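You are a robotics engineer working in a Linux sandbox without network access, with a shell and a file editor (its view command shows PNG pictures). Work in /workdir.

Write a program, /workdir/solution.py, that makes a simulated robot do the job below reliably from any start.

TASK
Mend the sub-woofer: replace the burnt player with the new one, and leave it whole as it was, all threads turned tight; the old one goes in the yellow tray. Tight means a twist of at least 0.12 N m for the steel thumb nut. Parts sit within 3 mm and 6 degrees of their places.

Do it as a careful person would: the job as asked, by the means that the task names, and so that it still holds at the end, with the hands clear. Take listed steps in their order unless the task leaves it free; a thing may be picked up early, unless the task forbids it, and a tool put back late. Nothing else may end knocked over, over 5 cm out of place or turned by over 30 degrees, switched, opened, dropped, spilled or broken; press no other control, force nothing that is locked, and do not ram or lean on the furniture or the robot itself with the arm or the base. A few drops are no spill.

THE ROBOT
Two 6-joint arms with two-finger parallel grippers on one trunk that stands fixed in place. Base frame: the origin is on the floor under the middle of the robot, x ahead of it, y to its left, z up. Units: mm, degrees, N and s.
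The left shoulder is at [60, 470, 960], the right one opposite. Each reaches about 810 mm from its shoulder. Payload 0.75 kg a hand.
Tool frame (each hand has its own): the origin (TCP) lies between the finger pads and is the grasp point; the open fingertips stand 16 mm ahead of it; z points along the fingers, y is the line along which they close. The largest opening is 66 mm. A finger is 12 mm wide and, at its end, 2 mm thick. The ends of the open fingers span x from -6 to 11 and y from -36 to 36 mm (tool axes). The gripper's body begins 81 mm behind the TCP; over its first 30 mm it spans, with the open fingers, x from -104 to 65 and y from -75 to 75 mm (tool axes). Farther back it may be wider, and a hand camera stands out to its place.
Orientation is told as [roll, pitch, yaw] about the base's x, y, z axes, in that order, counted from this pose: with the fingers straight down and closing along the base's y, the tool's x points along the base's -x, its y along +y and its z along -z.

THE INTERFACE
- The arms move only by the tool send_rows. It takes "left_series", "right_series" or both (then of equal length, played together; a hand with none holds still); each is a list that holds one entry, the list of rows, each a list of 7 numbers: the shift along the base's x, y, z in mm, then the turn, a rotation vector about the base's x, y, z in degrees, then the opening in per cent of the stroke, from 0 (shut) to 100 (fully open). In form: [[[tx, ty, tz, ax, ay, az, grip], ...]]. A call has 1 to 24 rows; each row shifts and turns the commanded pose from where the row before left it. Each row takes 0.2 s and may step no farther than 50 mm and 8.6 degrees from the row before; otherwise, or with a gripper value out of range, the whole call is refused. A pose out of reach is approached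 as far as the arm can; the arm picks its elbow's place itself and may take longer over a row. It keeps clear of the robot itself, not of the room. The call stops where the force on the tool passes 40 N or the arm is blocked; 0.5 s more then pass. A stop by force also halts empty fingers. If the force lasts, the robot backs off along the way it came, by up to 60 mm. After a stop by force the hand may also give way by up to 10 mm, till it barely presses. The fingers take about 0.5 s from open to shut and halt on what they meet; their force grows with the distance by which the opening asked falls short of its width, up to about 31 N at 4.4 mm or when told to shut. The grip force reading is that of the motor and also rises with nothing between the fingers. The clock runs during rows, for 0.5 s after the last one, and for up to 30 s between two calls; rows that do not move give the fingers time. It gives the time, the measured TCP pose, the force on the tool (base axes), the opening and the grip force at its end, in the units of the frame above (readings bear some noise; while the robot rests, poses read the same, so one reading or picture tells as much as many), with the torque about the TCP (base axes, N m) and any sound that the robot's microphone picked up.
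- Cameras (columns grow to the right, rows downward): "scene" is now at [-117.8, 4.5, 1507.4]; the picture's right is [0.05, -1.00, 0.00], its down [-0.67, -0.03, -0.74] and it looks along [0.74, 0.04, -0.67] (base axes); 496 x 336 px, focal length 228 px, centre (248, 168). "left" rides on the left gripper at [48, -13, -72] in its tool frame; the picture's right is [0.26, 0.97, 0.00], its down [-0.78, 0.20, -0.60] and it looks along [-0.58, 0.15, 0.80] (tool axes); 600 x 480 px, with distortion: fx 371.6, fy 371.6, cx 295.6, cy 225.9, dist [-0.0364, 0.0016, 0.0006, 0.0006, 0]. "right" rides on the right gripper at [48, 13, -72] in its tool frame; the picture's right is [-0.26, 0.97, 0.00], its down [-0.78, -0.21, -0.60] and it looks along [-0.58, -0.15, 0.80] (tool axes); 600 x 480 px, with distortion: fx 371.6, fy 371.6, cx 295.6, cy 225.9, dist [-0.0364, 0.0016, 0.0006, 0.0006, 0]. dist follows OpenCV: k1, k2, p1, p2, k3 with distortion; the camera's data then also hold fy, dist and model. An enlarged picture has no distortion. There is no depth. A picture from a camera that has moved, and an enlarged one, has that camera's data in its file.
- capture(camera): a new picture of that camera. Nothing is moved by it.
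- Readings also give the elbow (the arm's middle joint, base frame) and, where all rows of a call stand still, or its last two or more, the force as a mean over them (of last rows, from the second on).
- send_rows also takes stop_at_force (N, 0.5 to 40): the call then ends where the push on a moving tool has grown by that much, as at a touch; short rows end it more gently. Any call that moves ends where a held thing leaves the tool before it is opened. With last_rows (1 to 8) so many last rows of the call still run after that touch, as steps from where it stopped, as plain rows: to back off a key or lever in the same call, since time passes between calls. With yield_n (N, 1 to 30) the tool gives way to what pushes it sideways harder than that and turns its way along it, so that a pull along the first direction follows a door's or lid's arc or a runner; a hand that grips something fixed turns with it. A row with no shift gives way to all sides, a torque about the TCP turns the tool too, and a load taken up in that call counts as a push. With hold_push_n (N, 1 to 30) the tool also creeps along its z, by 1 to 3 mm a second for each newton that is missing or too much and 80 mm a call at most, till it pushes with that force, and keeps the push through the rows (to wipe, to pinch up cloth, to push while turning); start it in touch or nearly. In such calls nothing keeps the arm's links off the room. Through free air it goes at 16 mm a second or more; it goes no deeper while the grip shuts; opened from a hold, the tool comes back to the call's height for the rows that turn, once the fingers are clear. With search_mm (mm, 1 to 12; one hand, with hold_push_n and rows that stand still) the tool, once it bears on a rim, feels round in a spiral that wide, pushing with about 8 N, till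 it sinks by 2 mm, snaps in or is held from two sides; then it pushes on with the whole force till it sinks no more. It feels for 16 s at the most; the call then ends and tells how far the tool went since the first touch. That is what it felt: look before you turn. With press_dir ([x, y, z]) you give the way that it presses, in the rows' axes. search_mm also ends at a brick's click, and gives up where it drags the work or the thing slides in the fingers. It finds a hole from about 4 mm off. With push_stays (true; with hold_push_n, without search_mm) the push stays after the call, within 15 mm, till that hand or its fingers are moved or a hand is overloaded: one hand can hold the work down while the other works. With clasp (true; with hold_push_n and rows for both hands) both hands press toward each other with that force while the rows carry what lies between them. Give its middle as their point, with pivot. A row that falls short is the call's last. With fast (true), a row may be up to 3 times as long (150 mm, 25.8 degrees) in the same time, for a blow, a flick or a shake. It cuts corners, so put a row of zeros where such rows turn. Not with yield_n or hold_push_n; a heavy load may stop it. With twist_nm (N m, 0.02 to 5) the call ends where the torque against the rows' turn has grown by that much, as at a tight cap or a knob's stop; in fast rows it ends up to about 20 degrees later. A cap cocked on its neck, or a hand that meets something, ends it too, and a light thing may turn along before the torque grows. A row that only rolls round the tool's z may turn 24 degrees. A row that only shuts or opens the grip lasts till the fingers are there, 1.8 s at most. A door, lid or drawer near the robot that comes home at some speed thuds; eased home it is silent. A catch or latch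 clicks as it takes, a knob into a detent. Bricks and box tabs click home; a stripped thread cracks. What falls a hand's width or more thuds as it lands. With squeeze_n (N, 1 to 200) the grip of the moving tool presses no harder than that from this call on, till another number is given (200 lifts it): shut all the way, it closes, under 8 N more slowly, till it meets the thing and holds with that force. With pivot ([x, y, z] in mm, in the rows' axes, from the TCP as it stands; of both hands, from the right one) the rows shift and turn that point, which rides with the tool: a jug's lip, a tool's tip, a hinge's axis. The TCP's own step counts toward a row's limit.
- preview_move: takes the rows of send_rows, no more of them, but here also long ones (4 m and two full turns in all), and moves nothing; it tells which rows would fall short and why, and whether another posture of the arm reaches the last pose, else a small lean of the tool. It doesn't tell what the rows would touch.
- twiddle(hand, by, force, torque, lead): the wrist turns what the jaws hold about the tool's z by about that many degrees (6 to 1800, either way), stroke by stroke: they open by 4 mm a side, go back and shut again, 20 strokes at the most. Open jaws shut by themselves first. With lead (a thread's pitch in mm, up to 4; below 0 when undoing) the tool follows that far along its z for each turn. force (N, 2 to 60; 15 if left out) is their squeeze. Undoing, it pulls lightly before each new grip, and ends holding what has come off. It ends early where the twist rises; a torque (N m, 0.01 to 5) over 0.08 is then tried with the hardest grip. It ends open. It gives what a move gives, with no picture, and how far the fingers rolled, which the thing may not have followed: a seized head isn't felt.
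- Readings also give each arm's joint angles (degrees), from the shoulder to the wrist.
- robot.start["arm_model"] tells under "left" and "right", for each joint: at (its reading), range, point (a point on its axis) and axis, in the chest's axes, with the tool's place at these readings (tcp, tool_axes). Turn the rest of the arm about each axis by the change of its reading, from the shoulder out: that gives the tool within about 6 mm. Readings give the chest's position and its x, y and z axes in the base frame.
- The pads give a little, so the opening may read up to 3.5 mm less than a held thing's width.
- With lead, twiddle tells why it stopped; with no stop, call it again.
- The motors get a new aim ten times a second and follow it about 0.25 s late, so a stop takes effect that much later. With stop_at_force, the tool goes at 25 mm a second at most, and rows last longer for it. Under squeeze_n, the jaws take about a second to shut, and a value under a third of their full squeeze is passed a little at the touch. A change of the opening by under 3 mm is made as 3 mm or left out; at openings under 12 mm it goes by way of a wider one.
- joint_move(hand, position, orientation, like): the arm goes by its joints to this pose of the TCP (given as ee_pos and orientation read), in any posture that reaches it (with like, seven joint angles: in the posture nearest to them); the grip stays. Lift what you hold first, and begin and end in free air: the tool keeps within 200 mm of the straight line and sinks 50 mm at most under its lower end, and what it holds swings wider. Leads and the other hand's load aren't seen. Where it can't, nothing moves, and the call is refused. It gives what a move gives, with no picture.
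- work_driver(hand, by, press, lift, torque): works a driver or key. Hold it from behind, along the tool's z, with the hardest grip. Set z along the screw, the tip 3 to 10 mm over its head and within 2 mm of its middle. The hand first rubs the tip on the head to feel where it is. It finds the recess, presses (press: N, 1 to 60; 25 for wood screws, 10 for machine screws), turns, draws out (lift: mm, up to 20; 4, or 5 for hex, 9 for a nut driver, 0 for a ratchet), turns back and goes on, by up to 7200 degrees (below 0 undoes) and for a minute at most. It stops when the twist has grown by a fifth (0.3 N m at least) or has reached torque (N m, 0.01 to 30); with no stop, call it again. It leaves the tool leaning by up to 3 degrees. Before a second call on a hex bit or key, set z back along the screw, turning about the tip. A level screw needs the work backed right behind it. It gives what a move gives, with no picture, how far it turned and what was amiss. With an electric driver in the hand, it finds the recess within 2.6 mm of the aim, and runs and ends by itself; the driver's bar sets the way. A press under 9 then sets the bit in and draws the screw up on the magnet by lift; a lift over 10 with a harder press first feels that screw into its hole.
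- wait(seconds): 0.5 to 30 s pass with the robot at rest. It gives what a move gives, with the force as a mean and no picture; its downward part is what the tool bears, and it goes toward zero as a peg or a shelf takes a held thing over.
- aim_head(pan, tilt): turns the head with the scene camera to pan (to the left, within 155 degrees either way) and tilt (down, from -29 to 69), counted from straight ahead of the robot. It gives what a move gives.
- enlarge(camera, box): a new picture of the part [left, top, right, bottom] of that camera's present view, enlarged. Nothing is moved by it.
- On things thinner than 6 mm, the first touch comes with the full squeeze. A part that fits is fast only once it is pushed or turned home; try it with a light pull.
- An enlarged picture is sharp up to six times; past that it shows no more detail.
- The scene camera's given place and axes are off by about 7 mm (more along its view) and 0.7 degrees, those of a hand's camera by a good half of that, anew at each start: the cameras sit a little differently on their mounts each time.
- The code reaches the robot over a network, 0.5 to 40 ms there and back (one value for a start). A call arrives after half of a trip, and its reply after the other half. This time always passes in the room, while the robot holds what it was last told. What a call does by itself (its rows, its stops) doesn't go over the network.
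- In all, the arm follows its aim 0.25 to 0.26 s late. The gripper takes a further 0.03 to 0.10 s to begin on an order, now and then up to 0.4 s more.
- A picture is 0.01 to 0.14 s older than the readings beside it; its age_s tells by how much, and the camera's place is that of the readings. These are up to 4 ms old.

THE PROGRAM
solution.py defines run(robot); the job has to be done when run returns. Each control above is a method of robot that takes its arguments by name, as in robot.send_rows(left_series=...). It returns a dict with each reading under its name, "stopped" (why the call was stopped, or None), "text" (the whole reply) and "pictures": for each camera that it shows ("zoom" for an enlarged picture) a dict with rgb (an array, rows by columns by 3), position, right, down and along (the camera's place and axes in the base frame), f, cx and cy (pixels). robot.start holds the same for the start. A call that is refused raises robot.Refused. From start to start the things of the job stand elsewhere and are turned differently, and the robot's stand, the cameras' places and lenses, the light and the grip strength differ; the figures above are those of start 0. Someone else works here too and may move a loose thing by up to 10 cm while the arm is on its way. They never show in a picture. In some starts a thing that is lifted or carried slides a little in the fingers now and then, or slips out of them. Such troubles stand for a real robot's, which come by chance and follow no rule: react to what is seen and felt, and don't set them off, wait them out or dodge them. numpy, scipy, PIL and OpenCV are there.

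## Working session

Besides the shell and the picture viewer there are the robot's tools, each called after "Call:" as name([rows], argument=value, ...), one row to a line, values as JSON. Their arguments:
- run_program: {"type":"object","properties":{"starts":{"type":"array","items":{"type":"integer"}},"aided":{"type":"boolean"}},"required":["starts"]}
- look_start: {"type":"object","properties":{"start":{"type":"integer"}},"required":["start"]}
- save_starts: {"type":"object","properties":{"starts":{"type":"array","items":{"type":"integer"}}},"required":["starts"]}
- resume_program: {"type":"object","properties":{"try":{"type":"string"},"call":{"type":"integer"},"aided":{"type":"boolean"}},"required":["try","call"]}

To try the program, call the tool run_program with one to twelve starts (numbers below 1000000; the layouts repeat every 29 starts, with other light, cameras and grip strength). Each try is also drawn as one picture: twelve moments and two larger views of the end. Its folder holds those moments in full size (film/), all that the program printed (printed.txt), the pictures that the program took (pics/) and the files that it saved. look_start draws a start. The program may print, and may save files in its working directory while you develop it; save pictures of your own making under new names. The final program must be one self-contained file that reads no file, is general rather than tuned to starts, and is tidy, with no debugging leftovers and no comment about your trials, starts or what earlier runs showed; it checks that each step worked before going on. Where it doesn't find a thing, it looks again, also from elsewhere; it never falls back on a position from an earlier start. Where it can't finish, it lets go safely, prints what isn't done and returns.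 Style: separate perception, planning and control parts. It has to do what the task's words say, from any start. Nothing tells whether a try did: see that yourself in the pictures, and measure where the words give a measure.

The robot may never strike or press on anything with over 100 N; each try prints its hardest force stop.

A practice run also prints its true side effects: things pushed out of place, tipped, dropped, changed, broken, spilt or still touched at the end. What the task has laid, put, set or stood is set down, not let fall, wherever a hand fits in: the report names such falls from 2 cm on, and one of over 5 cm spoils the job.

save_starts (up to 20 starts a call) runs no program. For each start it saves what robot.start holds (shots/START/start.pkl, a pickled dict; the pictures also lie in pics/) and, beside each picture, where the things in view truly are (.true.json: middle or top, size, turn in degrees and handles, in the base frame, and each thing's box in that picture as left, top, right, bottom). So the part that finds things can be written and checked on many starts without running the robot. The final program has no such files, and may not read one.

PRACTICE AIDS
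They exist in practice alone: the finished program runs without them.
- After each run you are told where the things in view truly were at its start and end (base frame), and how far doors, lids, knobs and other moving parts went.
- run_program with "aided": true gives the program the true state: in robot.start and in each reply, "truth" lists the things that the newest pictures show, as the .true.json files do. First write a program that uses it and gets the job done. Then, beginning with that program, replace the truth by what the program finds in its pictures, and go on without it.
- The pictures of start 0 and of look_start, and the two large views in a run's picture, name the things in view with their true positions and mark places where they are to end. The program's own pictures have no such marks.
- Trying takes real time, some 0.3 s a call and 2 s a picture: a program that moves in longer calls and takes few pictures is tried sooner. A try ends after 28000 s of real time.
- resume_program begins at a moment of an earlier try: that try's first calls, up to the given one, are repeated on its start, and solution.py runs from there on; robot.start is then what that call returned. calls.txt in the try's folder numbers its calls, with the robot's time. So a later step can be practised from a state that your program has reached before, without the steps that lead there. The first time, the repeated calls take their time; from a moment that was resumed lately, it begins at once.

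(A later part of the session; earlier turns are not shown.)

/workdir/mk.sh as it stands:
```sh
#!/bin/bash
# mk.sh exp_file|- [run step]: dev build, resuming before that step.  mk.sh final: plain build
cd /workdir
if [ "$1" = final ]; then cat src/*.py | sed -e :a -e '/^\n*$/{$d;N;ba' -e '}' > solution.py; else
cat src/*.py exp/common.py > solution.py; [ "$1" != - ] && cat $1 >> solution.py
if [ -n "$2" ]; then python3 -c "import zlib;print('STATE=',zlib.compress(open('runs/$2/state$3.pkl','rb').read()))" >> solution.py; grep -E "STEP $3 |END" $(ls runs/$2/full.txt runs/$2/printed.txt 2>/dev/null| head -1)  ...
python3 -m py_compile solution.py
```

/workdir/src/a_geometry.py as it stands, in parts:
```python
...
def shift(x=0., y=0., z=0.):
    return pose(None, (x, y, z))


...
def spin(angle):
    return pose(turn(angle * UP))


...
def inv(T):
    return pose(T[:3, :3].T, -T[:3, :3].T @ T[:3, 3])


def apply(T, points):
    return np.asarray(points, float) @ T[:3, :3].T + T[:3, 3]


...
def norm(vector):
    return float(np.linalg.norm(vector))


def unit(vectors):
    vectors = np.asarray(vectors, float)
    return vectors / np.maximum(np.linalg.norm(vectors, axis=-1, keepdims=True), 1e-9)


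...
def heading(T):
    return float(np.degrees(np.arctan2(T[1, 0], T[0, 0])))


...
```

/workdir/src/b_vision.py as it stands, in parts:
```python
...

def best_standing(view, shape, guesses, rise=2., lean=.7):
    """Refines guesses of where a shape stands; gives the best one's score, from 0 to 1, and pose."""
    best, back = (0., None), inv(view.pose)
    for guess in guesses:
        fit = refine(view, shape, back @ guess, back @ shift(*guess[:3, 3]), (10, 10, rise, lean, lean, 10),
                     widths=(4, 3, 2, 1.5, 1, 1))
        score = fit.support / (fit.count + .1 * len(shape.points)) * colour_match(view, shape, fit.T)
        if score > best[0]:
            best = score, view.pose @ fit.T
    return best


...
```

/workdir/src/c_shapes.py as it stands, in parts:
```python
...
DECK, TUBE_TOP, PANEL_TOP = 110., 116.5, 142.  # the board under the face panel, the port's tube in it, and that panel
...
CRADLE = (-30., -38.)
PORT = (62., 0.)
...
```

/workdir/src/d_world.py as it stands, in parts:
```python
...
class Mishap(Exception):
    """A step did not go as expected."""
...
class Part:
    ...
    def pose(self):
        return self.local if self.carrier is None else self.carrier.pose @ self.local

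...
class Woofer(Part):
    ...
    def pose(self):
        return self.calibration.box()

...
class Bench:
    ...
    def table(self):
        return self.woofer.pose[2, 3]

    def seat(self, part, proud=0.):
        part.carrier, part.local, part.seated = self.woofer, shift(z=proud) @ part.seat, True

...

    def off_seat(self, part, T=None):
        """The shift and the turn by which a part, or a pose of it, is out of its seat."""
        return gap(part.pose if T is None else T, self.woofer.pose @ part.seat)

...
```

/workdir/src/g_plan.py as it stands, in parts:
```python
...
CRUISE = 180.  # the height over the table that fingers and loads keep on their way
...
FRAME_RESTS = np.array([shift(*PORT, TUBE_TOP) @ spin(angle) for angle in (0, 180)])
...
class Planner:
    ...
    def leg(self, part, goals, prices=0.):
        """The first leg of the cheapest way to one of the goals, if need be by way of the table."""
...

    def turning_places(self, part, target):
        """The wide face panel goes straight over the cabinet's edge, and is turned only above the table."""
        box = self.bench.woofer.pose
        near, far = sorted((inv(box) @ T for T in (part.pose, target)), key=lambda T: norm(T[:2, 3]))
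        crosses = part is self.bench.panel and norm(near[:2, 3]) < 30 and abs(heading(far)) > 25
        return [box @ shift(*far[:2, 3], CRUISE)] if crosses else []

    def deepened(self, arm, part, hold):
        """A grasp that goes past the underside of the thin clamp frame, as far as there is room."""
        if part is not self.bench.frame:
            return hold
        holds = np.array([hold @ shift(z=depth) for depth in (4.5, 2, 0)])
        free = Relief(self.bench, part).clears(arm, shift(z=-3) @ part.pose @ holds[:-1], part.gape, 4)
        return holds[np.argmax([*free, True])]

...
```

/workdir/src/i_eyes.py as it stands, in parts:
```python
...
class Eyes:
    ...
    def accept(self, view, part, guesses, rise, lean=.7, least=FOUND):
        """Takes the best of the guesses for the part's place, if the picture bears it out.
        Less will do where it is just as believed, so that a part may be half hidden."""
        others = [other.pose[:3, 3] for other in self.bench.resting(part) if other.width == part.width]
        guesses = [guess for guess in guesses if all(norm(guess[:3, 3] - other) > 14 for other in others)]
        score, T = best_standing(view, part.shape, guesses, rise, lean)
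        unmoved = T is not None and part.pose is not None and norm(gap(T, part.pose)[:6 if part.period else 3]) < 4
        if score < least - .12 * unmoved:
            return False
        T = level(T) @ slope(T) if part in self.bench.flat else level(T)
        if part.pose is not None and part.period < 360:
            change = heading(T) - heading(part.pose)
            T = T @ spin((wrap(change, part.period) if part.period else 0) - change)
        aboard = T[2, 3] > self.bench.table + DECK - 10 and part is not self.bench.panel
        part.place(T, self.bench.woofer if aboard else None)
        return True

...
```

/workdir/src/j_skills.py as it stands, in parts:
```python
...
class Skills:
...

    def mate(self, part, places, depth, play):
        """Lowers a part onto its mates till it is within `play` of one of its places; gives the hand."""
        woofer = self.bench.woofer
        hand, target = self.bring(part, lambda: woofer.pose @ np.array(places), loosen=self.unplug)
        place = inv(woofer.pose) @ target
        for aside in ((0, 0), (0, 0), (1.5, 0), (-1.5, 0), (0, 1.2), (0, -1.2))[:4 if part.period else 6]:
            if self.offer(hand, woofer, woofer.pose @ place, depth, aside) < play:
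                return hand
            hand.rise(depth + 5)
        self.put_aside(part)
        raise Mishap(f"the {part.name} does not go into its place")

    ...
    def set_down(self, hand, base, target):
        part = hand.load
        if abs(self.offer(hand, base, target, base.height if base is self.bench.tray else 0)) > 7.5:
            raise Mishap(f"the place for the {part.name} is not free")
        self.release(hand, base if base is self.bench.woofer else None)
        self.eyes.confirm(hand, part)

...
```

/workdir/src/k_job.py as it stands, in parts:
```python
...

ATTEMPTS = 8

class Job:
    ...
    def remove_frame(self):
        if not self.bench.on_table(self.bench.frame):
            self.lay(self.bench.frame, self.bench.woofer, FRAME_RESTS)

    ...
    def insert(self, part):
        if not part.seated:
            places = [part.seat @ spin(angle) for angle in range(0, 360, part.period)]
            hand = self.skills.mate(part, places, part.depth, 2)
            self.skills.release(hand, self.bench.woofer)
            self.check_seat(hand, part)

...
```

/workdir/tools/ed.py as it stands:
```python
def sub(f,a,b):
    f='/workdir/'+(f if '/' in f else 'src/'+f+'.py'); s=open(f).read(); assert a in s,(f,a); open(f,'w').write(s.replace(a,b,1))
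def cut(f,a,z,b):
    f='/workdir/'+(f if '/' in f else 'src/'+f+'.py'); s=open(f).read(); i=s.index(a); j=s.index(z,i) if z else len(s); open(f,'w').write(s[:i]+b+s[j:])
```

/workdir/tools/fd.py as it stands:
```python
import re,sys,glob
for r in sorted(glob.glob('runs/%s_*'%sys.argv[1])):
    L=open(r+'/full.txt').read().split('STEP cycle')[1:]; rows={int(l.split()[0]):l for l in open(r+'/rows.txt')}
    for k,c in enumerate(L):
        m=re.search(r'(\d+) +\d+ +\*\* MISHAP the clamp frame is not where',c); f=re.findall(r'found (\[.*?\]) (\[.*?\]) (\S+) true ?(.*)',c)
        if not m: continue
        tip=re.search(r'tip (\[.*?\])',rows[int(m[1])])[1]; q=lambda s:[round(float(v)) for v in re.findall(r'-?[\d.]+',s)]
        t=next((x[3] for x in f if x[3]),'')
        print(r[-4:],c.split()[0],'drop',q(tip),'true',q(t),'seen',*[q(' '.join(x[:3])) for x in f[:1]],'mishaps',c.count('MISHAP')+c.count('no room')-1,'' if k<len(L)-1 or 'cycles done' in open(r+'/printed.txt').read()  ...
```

```bash
cd /workdir && cat src/c_shapes.py; python3 tools/fd.py 066 | cut -c1-150
```

```text
# ======================================================================================
# Perception: what the things look like. Each has its origin in the middle of its underside
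# and its x along its length; in the sub-woofer, x points to the bass port.
# ======================================================================================

TIP = 16.  # from the TCP to the fingertips
DECK, TUBE_TOP, PANEL_TOP = 110., 116.5, 142.  # the board under the face panel, the port's tube in it, and that panel
SHAFTS = [(-76., 38.), (-40., 38.), (-4., 38.)]
STUDS = [(-83., -38.), (23., -38.)]
CRADLE = (-30., -38.)
PORT = (62., 0.)
TRAY_FLOOR = 4.
THREAD_PITCH, THREAD_LENGTH = .8, 5.2


def finger_shape(opening, grown=0.):
    shape = Shape(.8)
    for side in (-1, 1):
        y = opening / 2 - .09
        front, rear, outer = np.array([[7.2, side * y, TIP], [-2.6, side * y, TIP - .19], [7.2, side * (y + 2.06), TIP]])
        for start, end in ((rear, rear + 40 * np.array([-.358, side * .1, -1])), (front, rear),
                           (outer + 30 * np.array([.202, side * .438, -1]), outer)):
            inset = .5 * unit(end - start)
            shape.line(start + inset, end - inset, -side)
        normals = np.array([[0, 0, 1], [1, 0, .202], [-1, 0, .358], [0, -side, -.1], [0, side, .438], [0, 0, -1]])
        shape.hull(normals, (normals * [front, front, rear, front, outer, -80 * UP]).sum(1) + grown)
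        y0, y1 = sorted((side * (y + 4), side * (y + 30)))
        shape.block(0, 28, y0, y1, -70, -36)
    return shape


def cabinet_shape():
    shape = Shape(2.)
    shape.rect(-104.6, 104.6, -74.6, 74.6, DECK)
    shape.block(-104.5, 104.5, -74.5, 74.5, 0, DECK)
    shape.block(-50, 50, -83, -74.5, 10, 100)
    shape.rect(-90.1, 13.4, 15.6, 61.8, 111.3, -1)
    shape.circle(*PORT, TUBE_TOP, 20.4, -1)
    shape.post(*PORT, DECK, TUBE_TOP, 24)
    for x, y in SHAFTS:
        shape.circle(x, y, 125.8, 8, 1)
        shape.post(x, y, DECK, 125.8, 8)
        shape.post(x, y, 135, 153, 3, -1)
    for x, y in STUDS:
        shape.post(x, y, 112, 133, 2.4, 0)
    for x, y in grid((-97, 97), (-67, 67)):
        shape.block(x - 4.5, x + 4.5, y - 4.5, y + 4.5, DECK, 117.5)
    ribs = Shape(2.)
    for x, y, dx, dy in ((0, 17.1, 42, 1.5), (0, -17.1, 42, 1.5), (44.15, 0, 1.5, 15), (-44.15, 0, 1.5, 15)):
        ribs.rect(x - dx, x + dx, y - dy, y + dy, 0, -1)
        ribs.block(x - dx, x + dx, y - dy, y + dy, 0, 4)
    return shape.join(ribs, (*CRADLE, DECK))


def panel_shape():
    shape = Shape(2.5)
    shape.rect(-105, 105, -75, 75, 32)
    shape.block(-105, 105, -75, 75, -1, 32)
    for y in (12, 5, -2, -9):
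        shape.rect(-90, 0, y - 2.5, y, 32, -1)
    shape.rect(-67.5, 7.5, -50.5, -25.5, 32, -1)
    for x, y in SHAFTS:
        shape.circle(x, y, 32, 5, -1)
    shape.circle(*PORT, 40, 29)
    shape.circle(*PORT, 40, 24.9)
    shape.circle(*PORT, 30.1, 21.5, -1)
    shape.post(*PORT, 32, 40, 29)
    shape.bore(*PORT, 30, 40, 24.9)
    shape.paint(GREY, grid((-97, 20, 97), (-65, 20, 65)), 32)
    return shape


def knob_shape():
    shape = Shape(1.2)
    shape.circle(0, 0, 15, 8)
    shape.circle(0, 0, 13.7, 8.9)
    shape.circle(0, 0, 0, 8.9, -1)
    shape.post(0, 0, 0, 13.7, 8.9, -1)
    shape.post(0, 0, 13.7, 15, 8)
    shape.paint(DARK, ring(5.5, 8), 15)
    return shape


def nut_shape():
    shape = Shape(1.)
    shape.circle(0, 0, 12, 10.6)
    shape.circle(0, 0, 3, 10.6)
    shape.circle(0, 0, 12, 2.75)
    shape.post(0, 0, 0, 12, 10.6)
    shape.paint(GREY, ring(6.5, 8), 12)
    return shape


def frame_shape():
    shape = Shape(2.)
    shape.rect(-63, 63, -19, 19, 4.5)
    shape.rect(-37.5, 37.5, -12.3, 12.3, 4.5)
    for side in (-1, 1):
        shape.circle(53 * side, 0, 4.5, 3.6)
        shape.block(-63, 63, *sorted((12.3 * side, 19 * side)), 0, 4.5)
        shape.block(*sorted((37.5 * side, 63 * side)), -19, 19, 0, 4.5)
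    shape.paint(GREY, grid((-56, -44, 44, 56), (-11, 11)), 4.5)
    return shape


def player_shape(new):
    shape = Shape(1.5)
    shape.rect(-34.9, 34.9, -10.6, 10.6, 33)
    shape.block(-34.9, 34.9, -10.6, 10.6, 9, 33)
    shape.rect(-42, 42, -15, 15, 9)
    shape.block(-42, 42, -15, 15, 0, 9)
    shape.paint(GREEN, np.r_[grid((-30, -10, 10, 30), (-13, 13)), grid((-39, 39), (-8, 8))], 9)
    for x in (-27.4, -19.5, -11.6, -3.7) if new else (-27.4,):
        shape.rect(x - 3.1, x + 3.1, -8.3, -3.7, 33, 1)
    if new:
        shape.rect(5.8, 21.2, 1.3, 7.5, 33, 1)
        shape.rect(7.2, 19.8, 2.7, 6.1, 33, -1)
        shape.paint(DARK, [(-32, 4), (-14, -2), (2, 6), (2, 0), (2, -6), (25, 3), (31, 3), (28, 7)], 33)
    else:
        shape.circle(-7.3, .6, 33, 9.5, 1)
        shape.rect(17.7, 35.5, -6, 6, 33, 1)
    return shape


def tray_shape():
    shape = Shape(3.)
    shape.rect(-60, 60, -42.5, 42.5, 21.5)
    shape.block(-60, 60, -42.5, 42.5, 0, 4)
    for side in (-1, 1):
        shape.block(-60, 60, *sorted((39.5 * side, 42.5 * side)), 0, 21.5)
        shape.block(*sorted((57 * side, 60 * side)), -42.5, 42.5, 0, 21.5)
    shape.paint(YELLOW, grid((-45, -15, 15, 45), (-30, 30)), 14)
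    return shape


4031 8 drop [54, 5, 184] true [15, -5, 122, 4] seen [18, -9, 121, 3, 3, -4] mishaps 1 
4031 11 drop [-5, -25, 176] true [18, -4, 121, 3] seen [21, -7, 120, 2, 2, -5] mishaps 1 
4031 8 drop [-9, -27, 183] true [-36, 9, 119, 174] seen [-33, 6, 118, 0, 5, -2] mishaps 7 FAILED
4033 8 drop [8, -21, 181] true [1, -31, 132, 66] seen [-5, -23, 133, -11, 1, -8] mishaps 7 FAILED
4036 8 drop [5, -22, 181] true [-32, -2, 122, 166] seen [-25, -3, 121, 15, 3, 2] mishaps 3 
4036 11 drop [29, -16, 173] true [43, -6, 120, 177] seen [50, -6, 120, 2, 3, 2] mishaps 0 
4036 8 drop [-19, -33, 173] true [-40, -38, 141, 175] seen [-32, -38, 141, 1, -6, 0] mishaps 0 
4036 11 drop [21, -17, 175] true [35, -8, 121, 177] seen [42, -8, 120, 4, 3, 1] mishaps 0 
4036 8 drop [32, -8, 182] true [-1, 4, 117, 2] seen [6, 4, 117, 0, 0, -2] mishaps 0 
4036 11 drop [-24, -32, 176] true [14, -10, 122, 3] seen [21, -9, 120, 2, 2, -5] mishaps 0 
4038 8 drop [52, 5, 184] true [19, 8, 132, 148] seen [22, 13, 130, 32, 9, -6] mishaps 0 
4038 11 drop [36, -14, 176] true [59, -6, 118, 180] seen [63, -1, 117, 0, 0, 0] mishaps 0 
4038 8 drop [-19, -33, 179] true [-40, -15, 128, 90] seen [-52, -264, 195, -101, -4, 1] mishaps 7 FAILED
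4040 8 drop [-4, -26, 184] true [-26, -41, 119, 0] seen [-30, -38, 121, 0, 0, 0] mishaps 0 
4040 11 drop [17, -19, 173] true [58, -5, 117, 0] seen [55, -1, 117, 0, 0, 1] mishaps 0 
4040 8 drop [14, -18, 184] true [-5, -24, 133, 66] seen [-8, -21, 134, -66, 5, -14] mishaps 7 FAILED
4043 8 drop [29, -9, 182] true [-21, -17, 128, 90] seen [-172, -228, 34, 64, 15, 77] mishaps 7 FAILED
4045 8 drop [-29, -38, 170] true [-26, -2, 119, 172] seen [-34, 2, 119, 5, 5, 6] mishaps 0 
4045 11 drop [-8, -26, 176] true [23, -22, 133, 133] seen [16, -16, 132, -48, 4, 4] mishaps 7 FAILED
4047 8 drop [11, -20, 182] true [-13, 7, 120, 177] seen [-14, 6, 121, 0, 0, 4] mishaps 0 
4047 11 drop [37, -12, 173] true [64, 2, 117, 180] seen [63, 0, 118, 0, 0, -179] mishaps 0 
4047 8 drop [-3, -25, 180] true [-30, -37, 119, 180] seen [-30, -38, 121, 0, 0, 0] mishaps 0 
4047 11 drop [8, -22, 174] true [53, -4, 118, 179] seen [55, -6, 117, 0, 0, 0] mishaps 0 
4047 8 drop [10, -21, 181] true [-19, 8, 120, 3] seen [-20, 7, 121, 0, 0, -2] mishaps 2 
4047 11 drop [42, -11, 173] true [63, 1, 116, 0] seen [63, 0, 117, 0, 0, -179] mishaps 4 
4049 8 drop [61, 4, 185] true [24, -7, 122, 3] seen [27, -9, 122, 3, 3, -2] mishaps 0 
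4049 11 drop [61, -4, 172] true [59, 1, 119, 0] seen [62, -2, 119, 0, 0, -180] mishaps 0 
4049 8 drop [24, -13, 181] true [-34, 9, 121, 174] seen [-31, 6, 120, 1, 5, 4] mishaps 1 
4049 11 drop [-15, -27, 172] true [5, -13, 132, 120] seen [6, -15, 134, 61, 2, 180] mishaps 2 
4049 8 drop [52, 0, 182] true [11, -6, 123, 176] seen [14, -8, 122, 4, 3, -3] mishaps 0 
4049 11 drop [-10, -31, 171] true [2, -16, 132, 118] seen [19, -365, 60, 111, -11, 163] mishaps 7 FAILED
4051 8 drop [-9, -30, 183] true [-13, -133, 0, 0] seen [-11, -132, -1, 0, 0, -4] mishaps 0 
4054 11 drop [22, -18, 173] true [42, -13, 120, 3] seen [43, -5, 119, 0, 0, 0] mishaps 0 
4054 8 drop [56, 3, 182] true [17, 9, 123, 171] seen [17, 16, 124, 9, 3, 5] mishaps 0 
4054 11 drop [-16, -29, 174] true [4, 4, 119, 15] seen [5, 11, 118, -15, -1, 7] mishaps 0 
4054 8 drop [23, -12, 182] true [-10, -5, 121, 175] seen [-10, 2, 123, 7, 2, 0] mishaps 0 
4054 11 drop [-19, -29, 173] true [-15, 0, 120, 3] seen [-14, 8, 119, 0, 0, -1] mishaps 0 
4057 8 drop [32, -8, 183] true [22, 12, 123, 177] seen [20, 14, 121, 0, 0, 13] mishaps 0 
4057 11 drop [-15, -28, 175] true [15, -21, 135, 129] seen [-63, -122, 143, 32, 2, -7] mishaps 7 FAILED
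```

```bash
cd /workdir && cat > /tmp/e.py <<'EOF'
exec(open('/workdir/tools/ed.py').read())
cut('g_plan','    def turning_places(','    def deepened(','''    def waypoints(self, part, target):
        """The wide face panel goes straight over the cabinet's edge, and is turned only above the table.
        The clamp frame stays in line with the player for as long as it is over it."""
        box = self.bench.woofer.pose
        near, far = sorted((inv(box) @ T for T in (part.pose, target)), key=lambda T: norm(T[:2, 3] - part.seat[:2, 3]))
        if part is self.bench.panel and norm(near[:2, 3]) < 30 and abs(heading(far)) > 25:
            return [box @ shift(*far[:2, 3], CRUISE)]
        if part is self.bench.frame and norm(near[:2, 3] - CRADLE) < 15 and norm(far[:2, 3] - PORT) < 15:
            return [box @ shift(PORT[0] - CRADLE[0]) @ near]
        return []

''')
sub('j_skills','turning_places','waypoints')
sub('d_world','''    def off_seat(self''','''    def may_rest(self, part, T):
        """Whether a part at this pose reaches down to the things on the table, or to the cabinet under it."""
        corners = apply(inv(self.woofer.pose) @ T, np.concatenate(part.shape.corners))
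        aboard, lowest = (np.abs(corners[:, :2].mean(0)) < self.woofer.half + 20).all(), corners[:, 2].min()
        return -15 < lowest < 45 or aboard and lowest < PANEL_TOP + 20

    def off_seat(self''')
sub('b_vision','''def best_standing(view, shape, guesses, rise=2., lean=.7):
    """Refines guesses of where a shape stands; gives the best one's score, from 0 to 1, and pose."""''',
'''def best_standing(view, shape, guesses, rise=2., lean=.7, credible=lambda T: True):
    """Refines guesses of where a shape stands; gives the best credible one's score, from 0 to 1, and pose."""''')
sub('b_vision','''        if score > best[0]:
            best = score, view.pose @ fit.T''','''        if score > best[0] and credible(view.pose @ fit.T):
            best = score, view.pose @ fit.T''')
sub('i_eyes','''        others = [other''','''        def credible(T):
            return part not in self.bench.flat or T[:3, 2] @ unit(view.pose[:3, 3] - T[:3, 3]) > .35 and self.bench.may_rest(part, T)

        others = [other''')
sub('i_eyes','guesses, rise, lean)\n        unmoved','guesses, rise, lean, credible)\n        unmoved')
sub('j_skills','''> 7.5:
            raise Mishap(f"the place for''','''> 7.5:
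            self.planner.shunned.append(target @ part.leg.grasp)
            raise Mishap(f"the place for''')
sub('j_skills','def mate(self, part, places, depth, play):','def mate(self, part, places, depth, play, prices=0.):')
sub('j_skills','woofer.pose @ np.array(places), loosen=self.unplug)','woofer.pose @ np.array(places), prices, self.unplug)')
sub('k_job','self.bench.woofer, FRAME_RESTS)','self.bench.woofer, FRAME_RESTS, (0, 15))')
sub('k_job','''            places = [part.seat @ spin(angle) for angle in range(0, 360, part.period)]
            hand = self.skills.mate(part, places, part.depth, 2)''','''            angles = np.arange(0, 360, part.period)
            hand = self.skills.mate(part, [part.seat @ spin(angle) for angle in angles], part.depth, 2, angles / 12)''')
sub('k_job','ATTEMPTS = 8','ATTEMPTS = 10')
EOF
python3 /tmp/e.py && diff <(cat old/src_065/*.py) <(cat src/*.py) | head -120; cat /tmp/e2.py | head -60
```

```text
501,502c501,502
< def best_standing(view, shape, guesses, rise=2., lean=.7):
<     """Refines guesses of where a shape stands; gives the best one's score, from 0 to 1, and pose."""
---
> def best_standing(view, shape, guesses, rise=2., lean=.7, credible=lambda T: True):
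>     """Refines guesses of where a shape stands; gives the best credible one's score, from 0 to 1, and pose."""
508c508
<         if score > best[0]:
---
>         if score > best[0] and credible(view.pose @ fit.T):
688c688,689
<     It meets its mates `depth` above its `seat`, and if it is `plumb`, only an upright hand gets it on and off."""
---
>     It meets its mates `depth` above its `seat`, and if it is `plumb`, only an upright hand gets it on and off.
>     The fingers shut no farther than `clench`, so that they pinch nothing else if it slips."""
691c692
<                  closings=(0, 180), plumb=True, period=360, clearance=16):
---
>                  closings=(0, 180), plumb=True, period=360, clearance=16, clench=0.):
699c700
<         self.clench = (width - 9.5) * (width > 30)  # gives the full squeeze, yet pinches nothing else if the part slips
---
>         self.clench = clench
753c754,755
<         self.frame = Part("clamp frame", frame_shape(), (*CRADLE, 119), (0, 0, .8), 36.8, 24, period=180, clearance=8.5)
---
>         self.frame = Part("clamp frame", frame_shape(), (*CRADLE, 119), (0, 0, .8), 36.8, 24, period=180,
>                           clearance=8.5, clench=27)
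784a787,792
>     def may_rest(self, part, T):
>         """Whether a part at this pose reaches down to the things on the table, or to the cabinet under it."""
>         corners = apply(inv(self.woofer.pose) @ T, np.concatenate(part.shape.corners))
>         aboard, lowest = (np.abs(corners[:, :2].mean(0)) < self.woofer.half + 20).all(), corners[:, 2].min()
>         return -15 < lowest < 45 or aboard and lowest < PANEL_TOP + 20
> 
1233,1234c1241,1243
<     def turning_places(self, part, target):
<         """The wide face panel goes straight over the cabinet's edge, and is turned only above the table."""
---
>     def waypoints(self, part, target):
>         """The wide face panel goes straight over the cabinet's edge, and is turned only above the table.
>         The clamp frame stays in line with the player for as long as it is over it."""
1236,1238c1245,1250
<         near, far = sorted((inv(box) @ T for T in (part.pose, target)), key=lambda T: norm(T[:2, 3]))
<         crosses = part is self.bench.panel and norm(near[:2, 3]) < 30 and abs(heading(far)) > 25
<         return [box @ shift(*far[:2, 3], CRUISE)] if crosses else []
---
>         near, far = sorted((inv(box) @ T for T in (part.pose, target)), key=lambda T: norm(T[:2, 3] - part.seat[:2, 3]))
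>         if part is self.bench.panel and norm(near[:2, 3]) < 30 and abs(heading(far)) > 25:
>             return [box @ shift(*far[:2, 3], CRUISE)]
>         if part is self.bench.frame and norm(near[:2, 3] - CRADLE) < 15 and norm(far[:2, 3] - PORT) < 15:
>             return [box @ shift(PORT[0] - CRADLE[0]) @ near]
>         return []
1781a1794,1796
>         def credible(T):
>             return part not in self.bench.flat or T[:3, 2] @ unit(view.pose[:3, 3] - T[:3, 3]) > .35 and self.bench.may_rest(part, T)
> 
1784c1799
<         score, T = best_standing(view, part.shape, guesses, rise, lean)
---
>         score, T = best_standing(view, part.shape, guesses, rise, lean, credible)
1994c2009
<                     [T @ inv(part.local) for T in self.planner.turning_places(part, target)])
---
>                     [T @ inv(part.local) for T in self.planner.waypoints(part, target)])
2004c2019
<     def mate(self, part, places, depth, play):
---
>     def mate(self, part, places, depth, play, prices=0.):
2007c2022
<         hand, target = self.bring(part, lambda: woofer.pose @ np.array(places), loosen=self.unplug)
---
>         hand, target = self.bring(part, lambda: woofer.pose @ np.array(places), prices, self.unplug)
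2061a2077
>             self.planner.shunned.append(target @ part.leg.grasp)
2164c2180
< ATTEMPTS = 8
---
> ATTEMPTS = 10
2275c2291
<             self.lay(self.bench.frame, self.bench.woofer, FRAME_RESTS)
---
>             self.lay(self.bench.frame, self.bench.woofer, FRAME_RESTS, (0, 15))
2288,2289c2304,2305
<             places = [part.seat @ spin(angle) for angle in range(0, 360, part.period)]
<             hand = self.skills.mate(part, places, part.depth, 2)
---
>             angles = np.arange(0, 360, part.period)
>             hand = self.skills.mate(part, [part.seat @ spin(angle) for angle in angles], part.depth, 2, angles / 12)
exec(open('/workdir/tools/v.py').read())
import re,time
from multiprocessing import Pool
C=pickle.load(open('/tmp/fcases.pkl','rb')); sh=frame_shape()
def guesses(view, shape, centres, radius, headings, keep=150):
    found = []
    for centre in centres:
        stencil = Stencil(view, shape, centre, radius)
        for roll, pitch in grid(np.arange(-90, 91, 15), np.arange(-30, 31, 15)):
            peaks = []
            for R in Rotation.from_euler("xyz", grid([roll], [pitch], headings), degrees=True).as_matrix():
                if R[:, 2] @ unit(stencil.eye) > .35:
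                    scores = stencil.scores(R)
                    peaks.append((scores.max(), stencil, R, centre + stencil.place(divmod(scores.argmax(), len(scores)))))
            found += sorted(peaks, key=lambda peak: -peak[0])[:2]
    out = []
    for _, stencil, R, place in sorted(found, key=lambda peak: -peak[0])[:keep]:
        seen, T = apply(inv(view.pose), place + stencil.flattened(stencil.marks @ R.T)), inv(view.pose) @ pose(R, place)
        rotation, place = cv2.solvePnPRefineLM(stencil.marks, seen[:, :2] / seen[:, 2:], np.eye(3), None, np.radians(rotvec(T)), T[:3, 3].copy())
        out.append(view.pose @ pose(turn(np.degrees(rotation.ravel())), place.ravel()))
    return out
def job(c):
    V=[l for l in c['views'] if l['tag'].endswith('left')]; V=V[:4][-3:]; o=['%s %d true %s'%(c['run'],c['n'],re.sub(r'[^-\d ]+',' ',c['true'].replace('.','')))]
    for l in V:
        v=mkview(l); B=l['box']; centre=apply(B,(0,-20,0)); t=time.time()
        G=guesses(v,sh,[centre+h*UP for h in (0,28,55,112,135)],120,np.arange(0,180,5)); F=[]
        for g in G:
            s,T=best_standing(v,sh,[g],10,8)
            if T is not None:
                if all(norm(gap(T,U))>6 or s>q for q,U in F): F=[(q,U) for q,U in F if norm(gap(T,U))>6]+[(s,T)]
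        F.sort(key=lambda f:-f[0])
        def d(s,T):
            X=inv(B)@T; return '%.2f %s t%s low%d f%.1f'%(s,apply(X,(0,0,2)).round().astype(int).tolist(),rotvec(slope(X))[:2].round().astype(int).tolist(),apply(X,np.concatenate(sh.corners))[:,2].min(),T[:3,2]@unit(v.pose[:3,3]-T[:3,3]))
        o.append('   %d %.0fs '%(l['n'],time.time()-t)+' | '.join(d(*f) for f in F[:3]))
    return '\n'.join(o)
with Pool(4) as p: print(*p.map(job,[c for c in C if len(c['views'])>2 and c['run']!='4051' or c['n'] in(430,643)]),sep='\n')
```

```bash
cd /workdir
./mk.sh exp/fd.py
```

```text
(no output)
```

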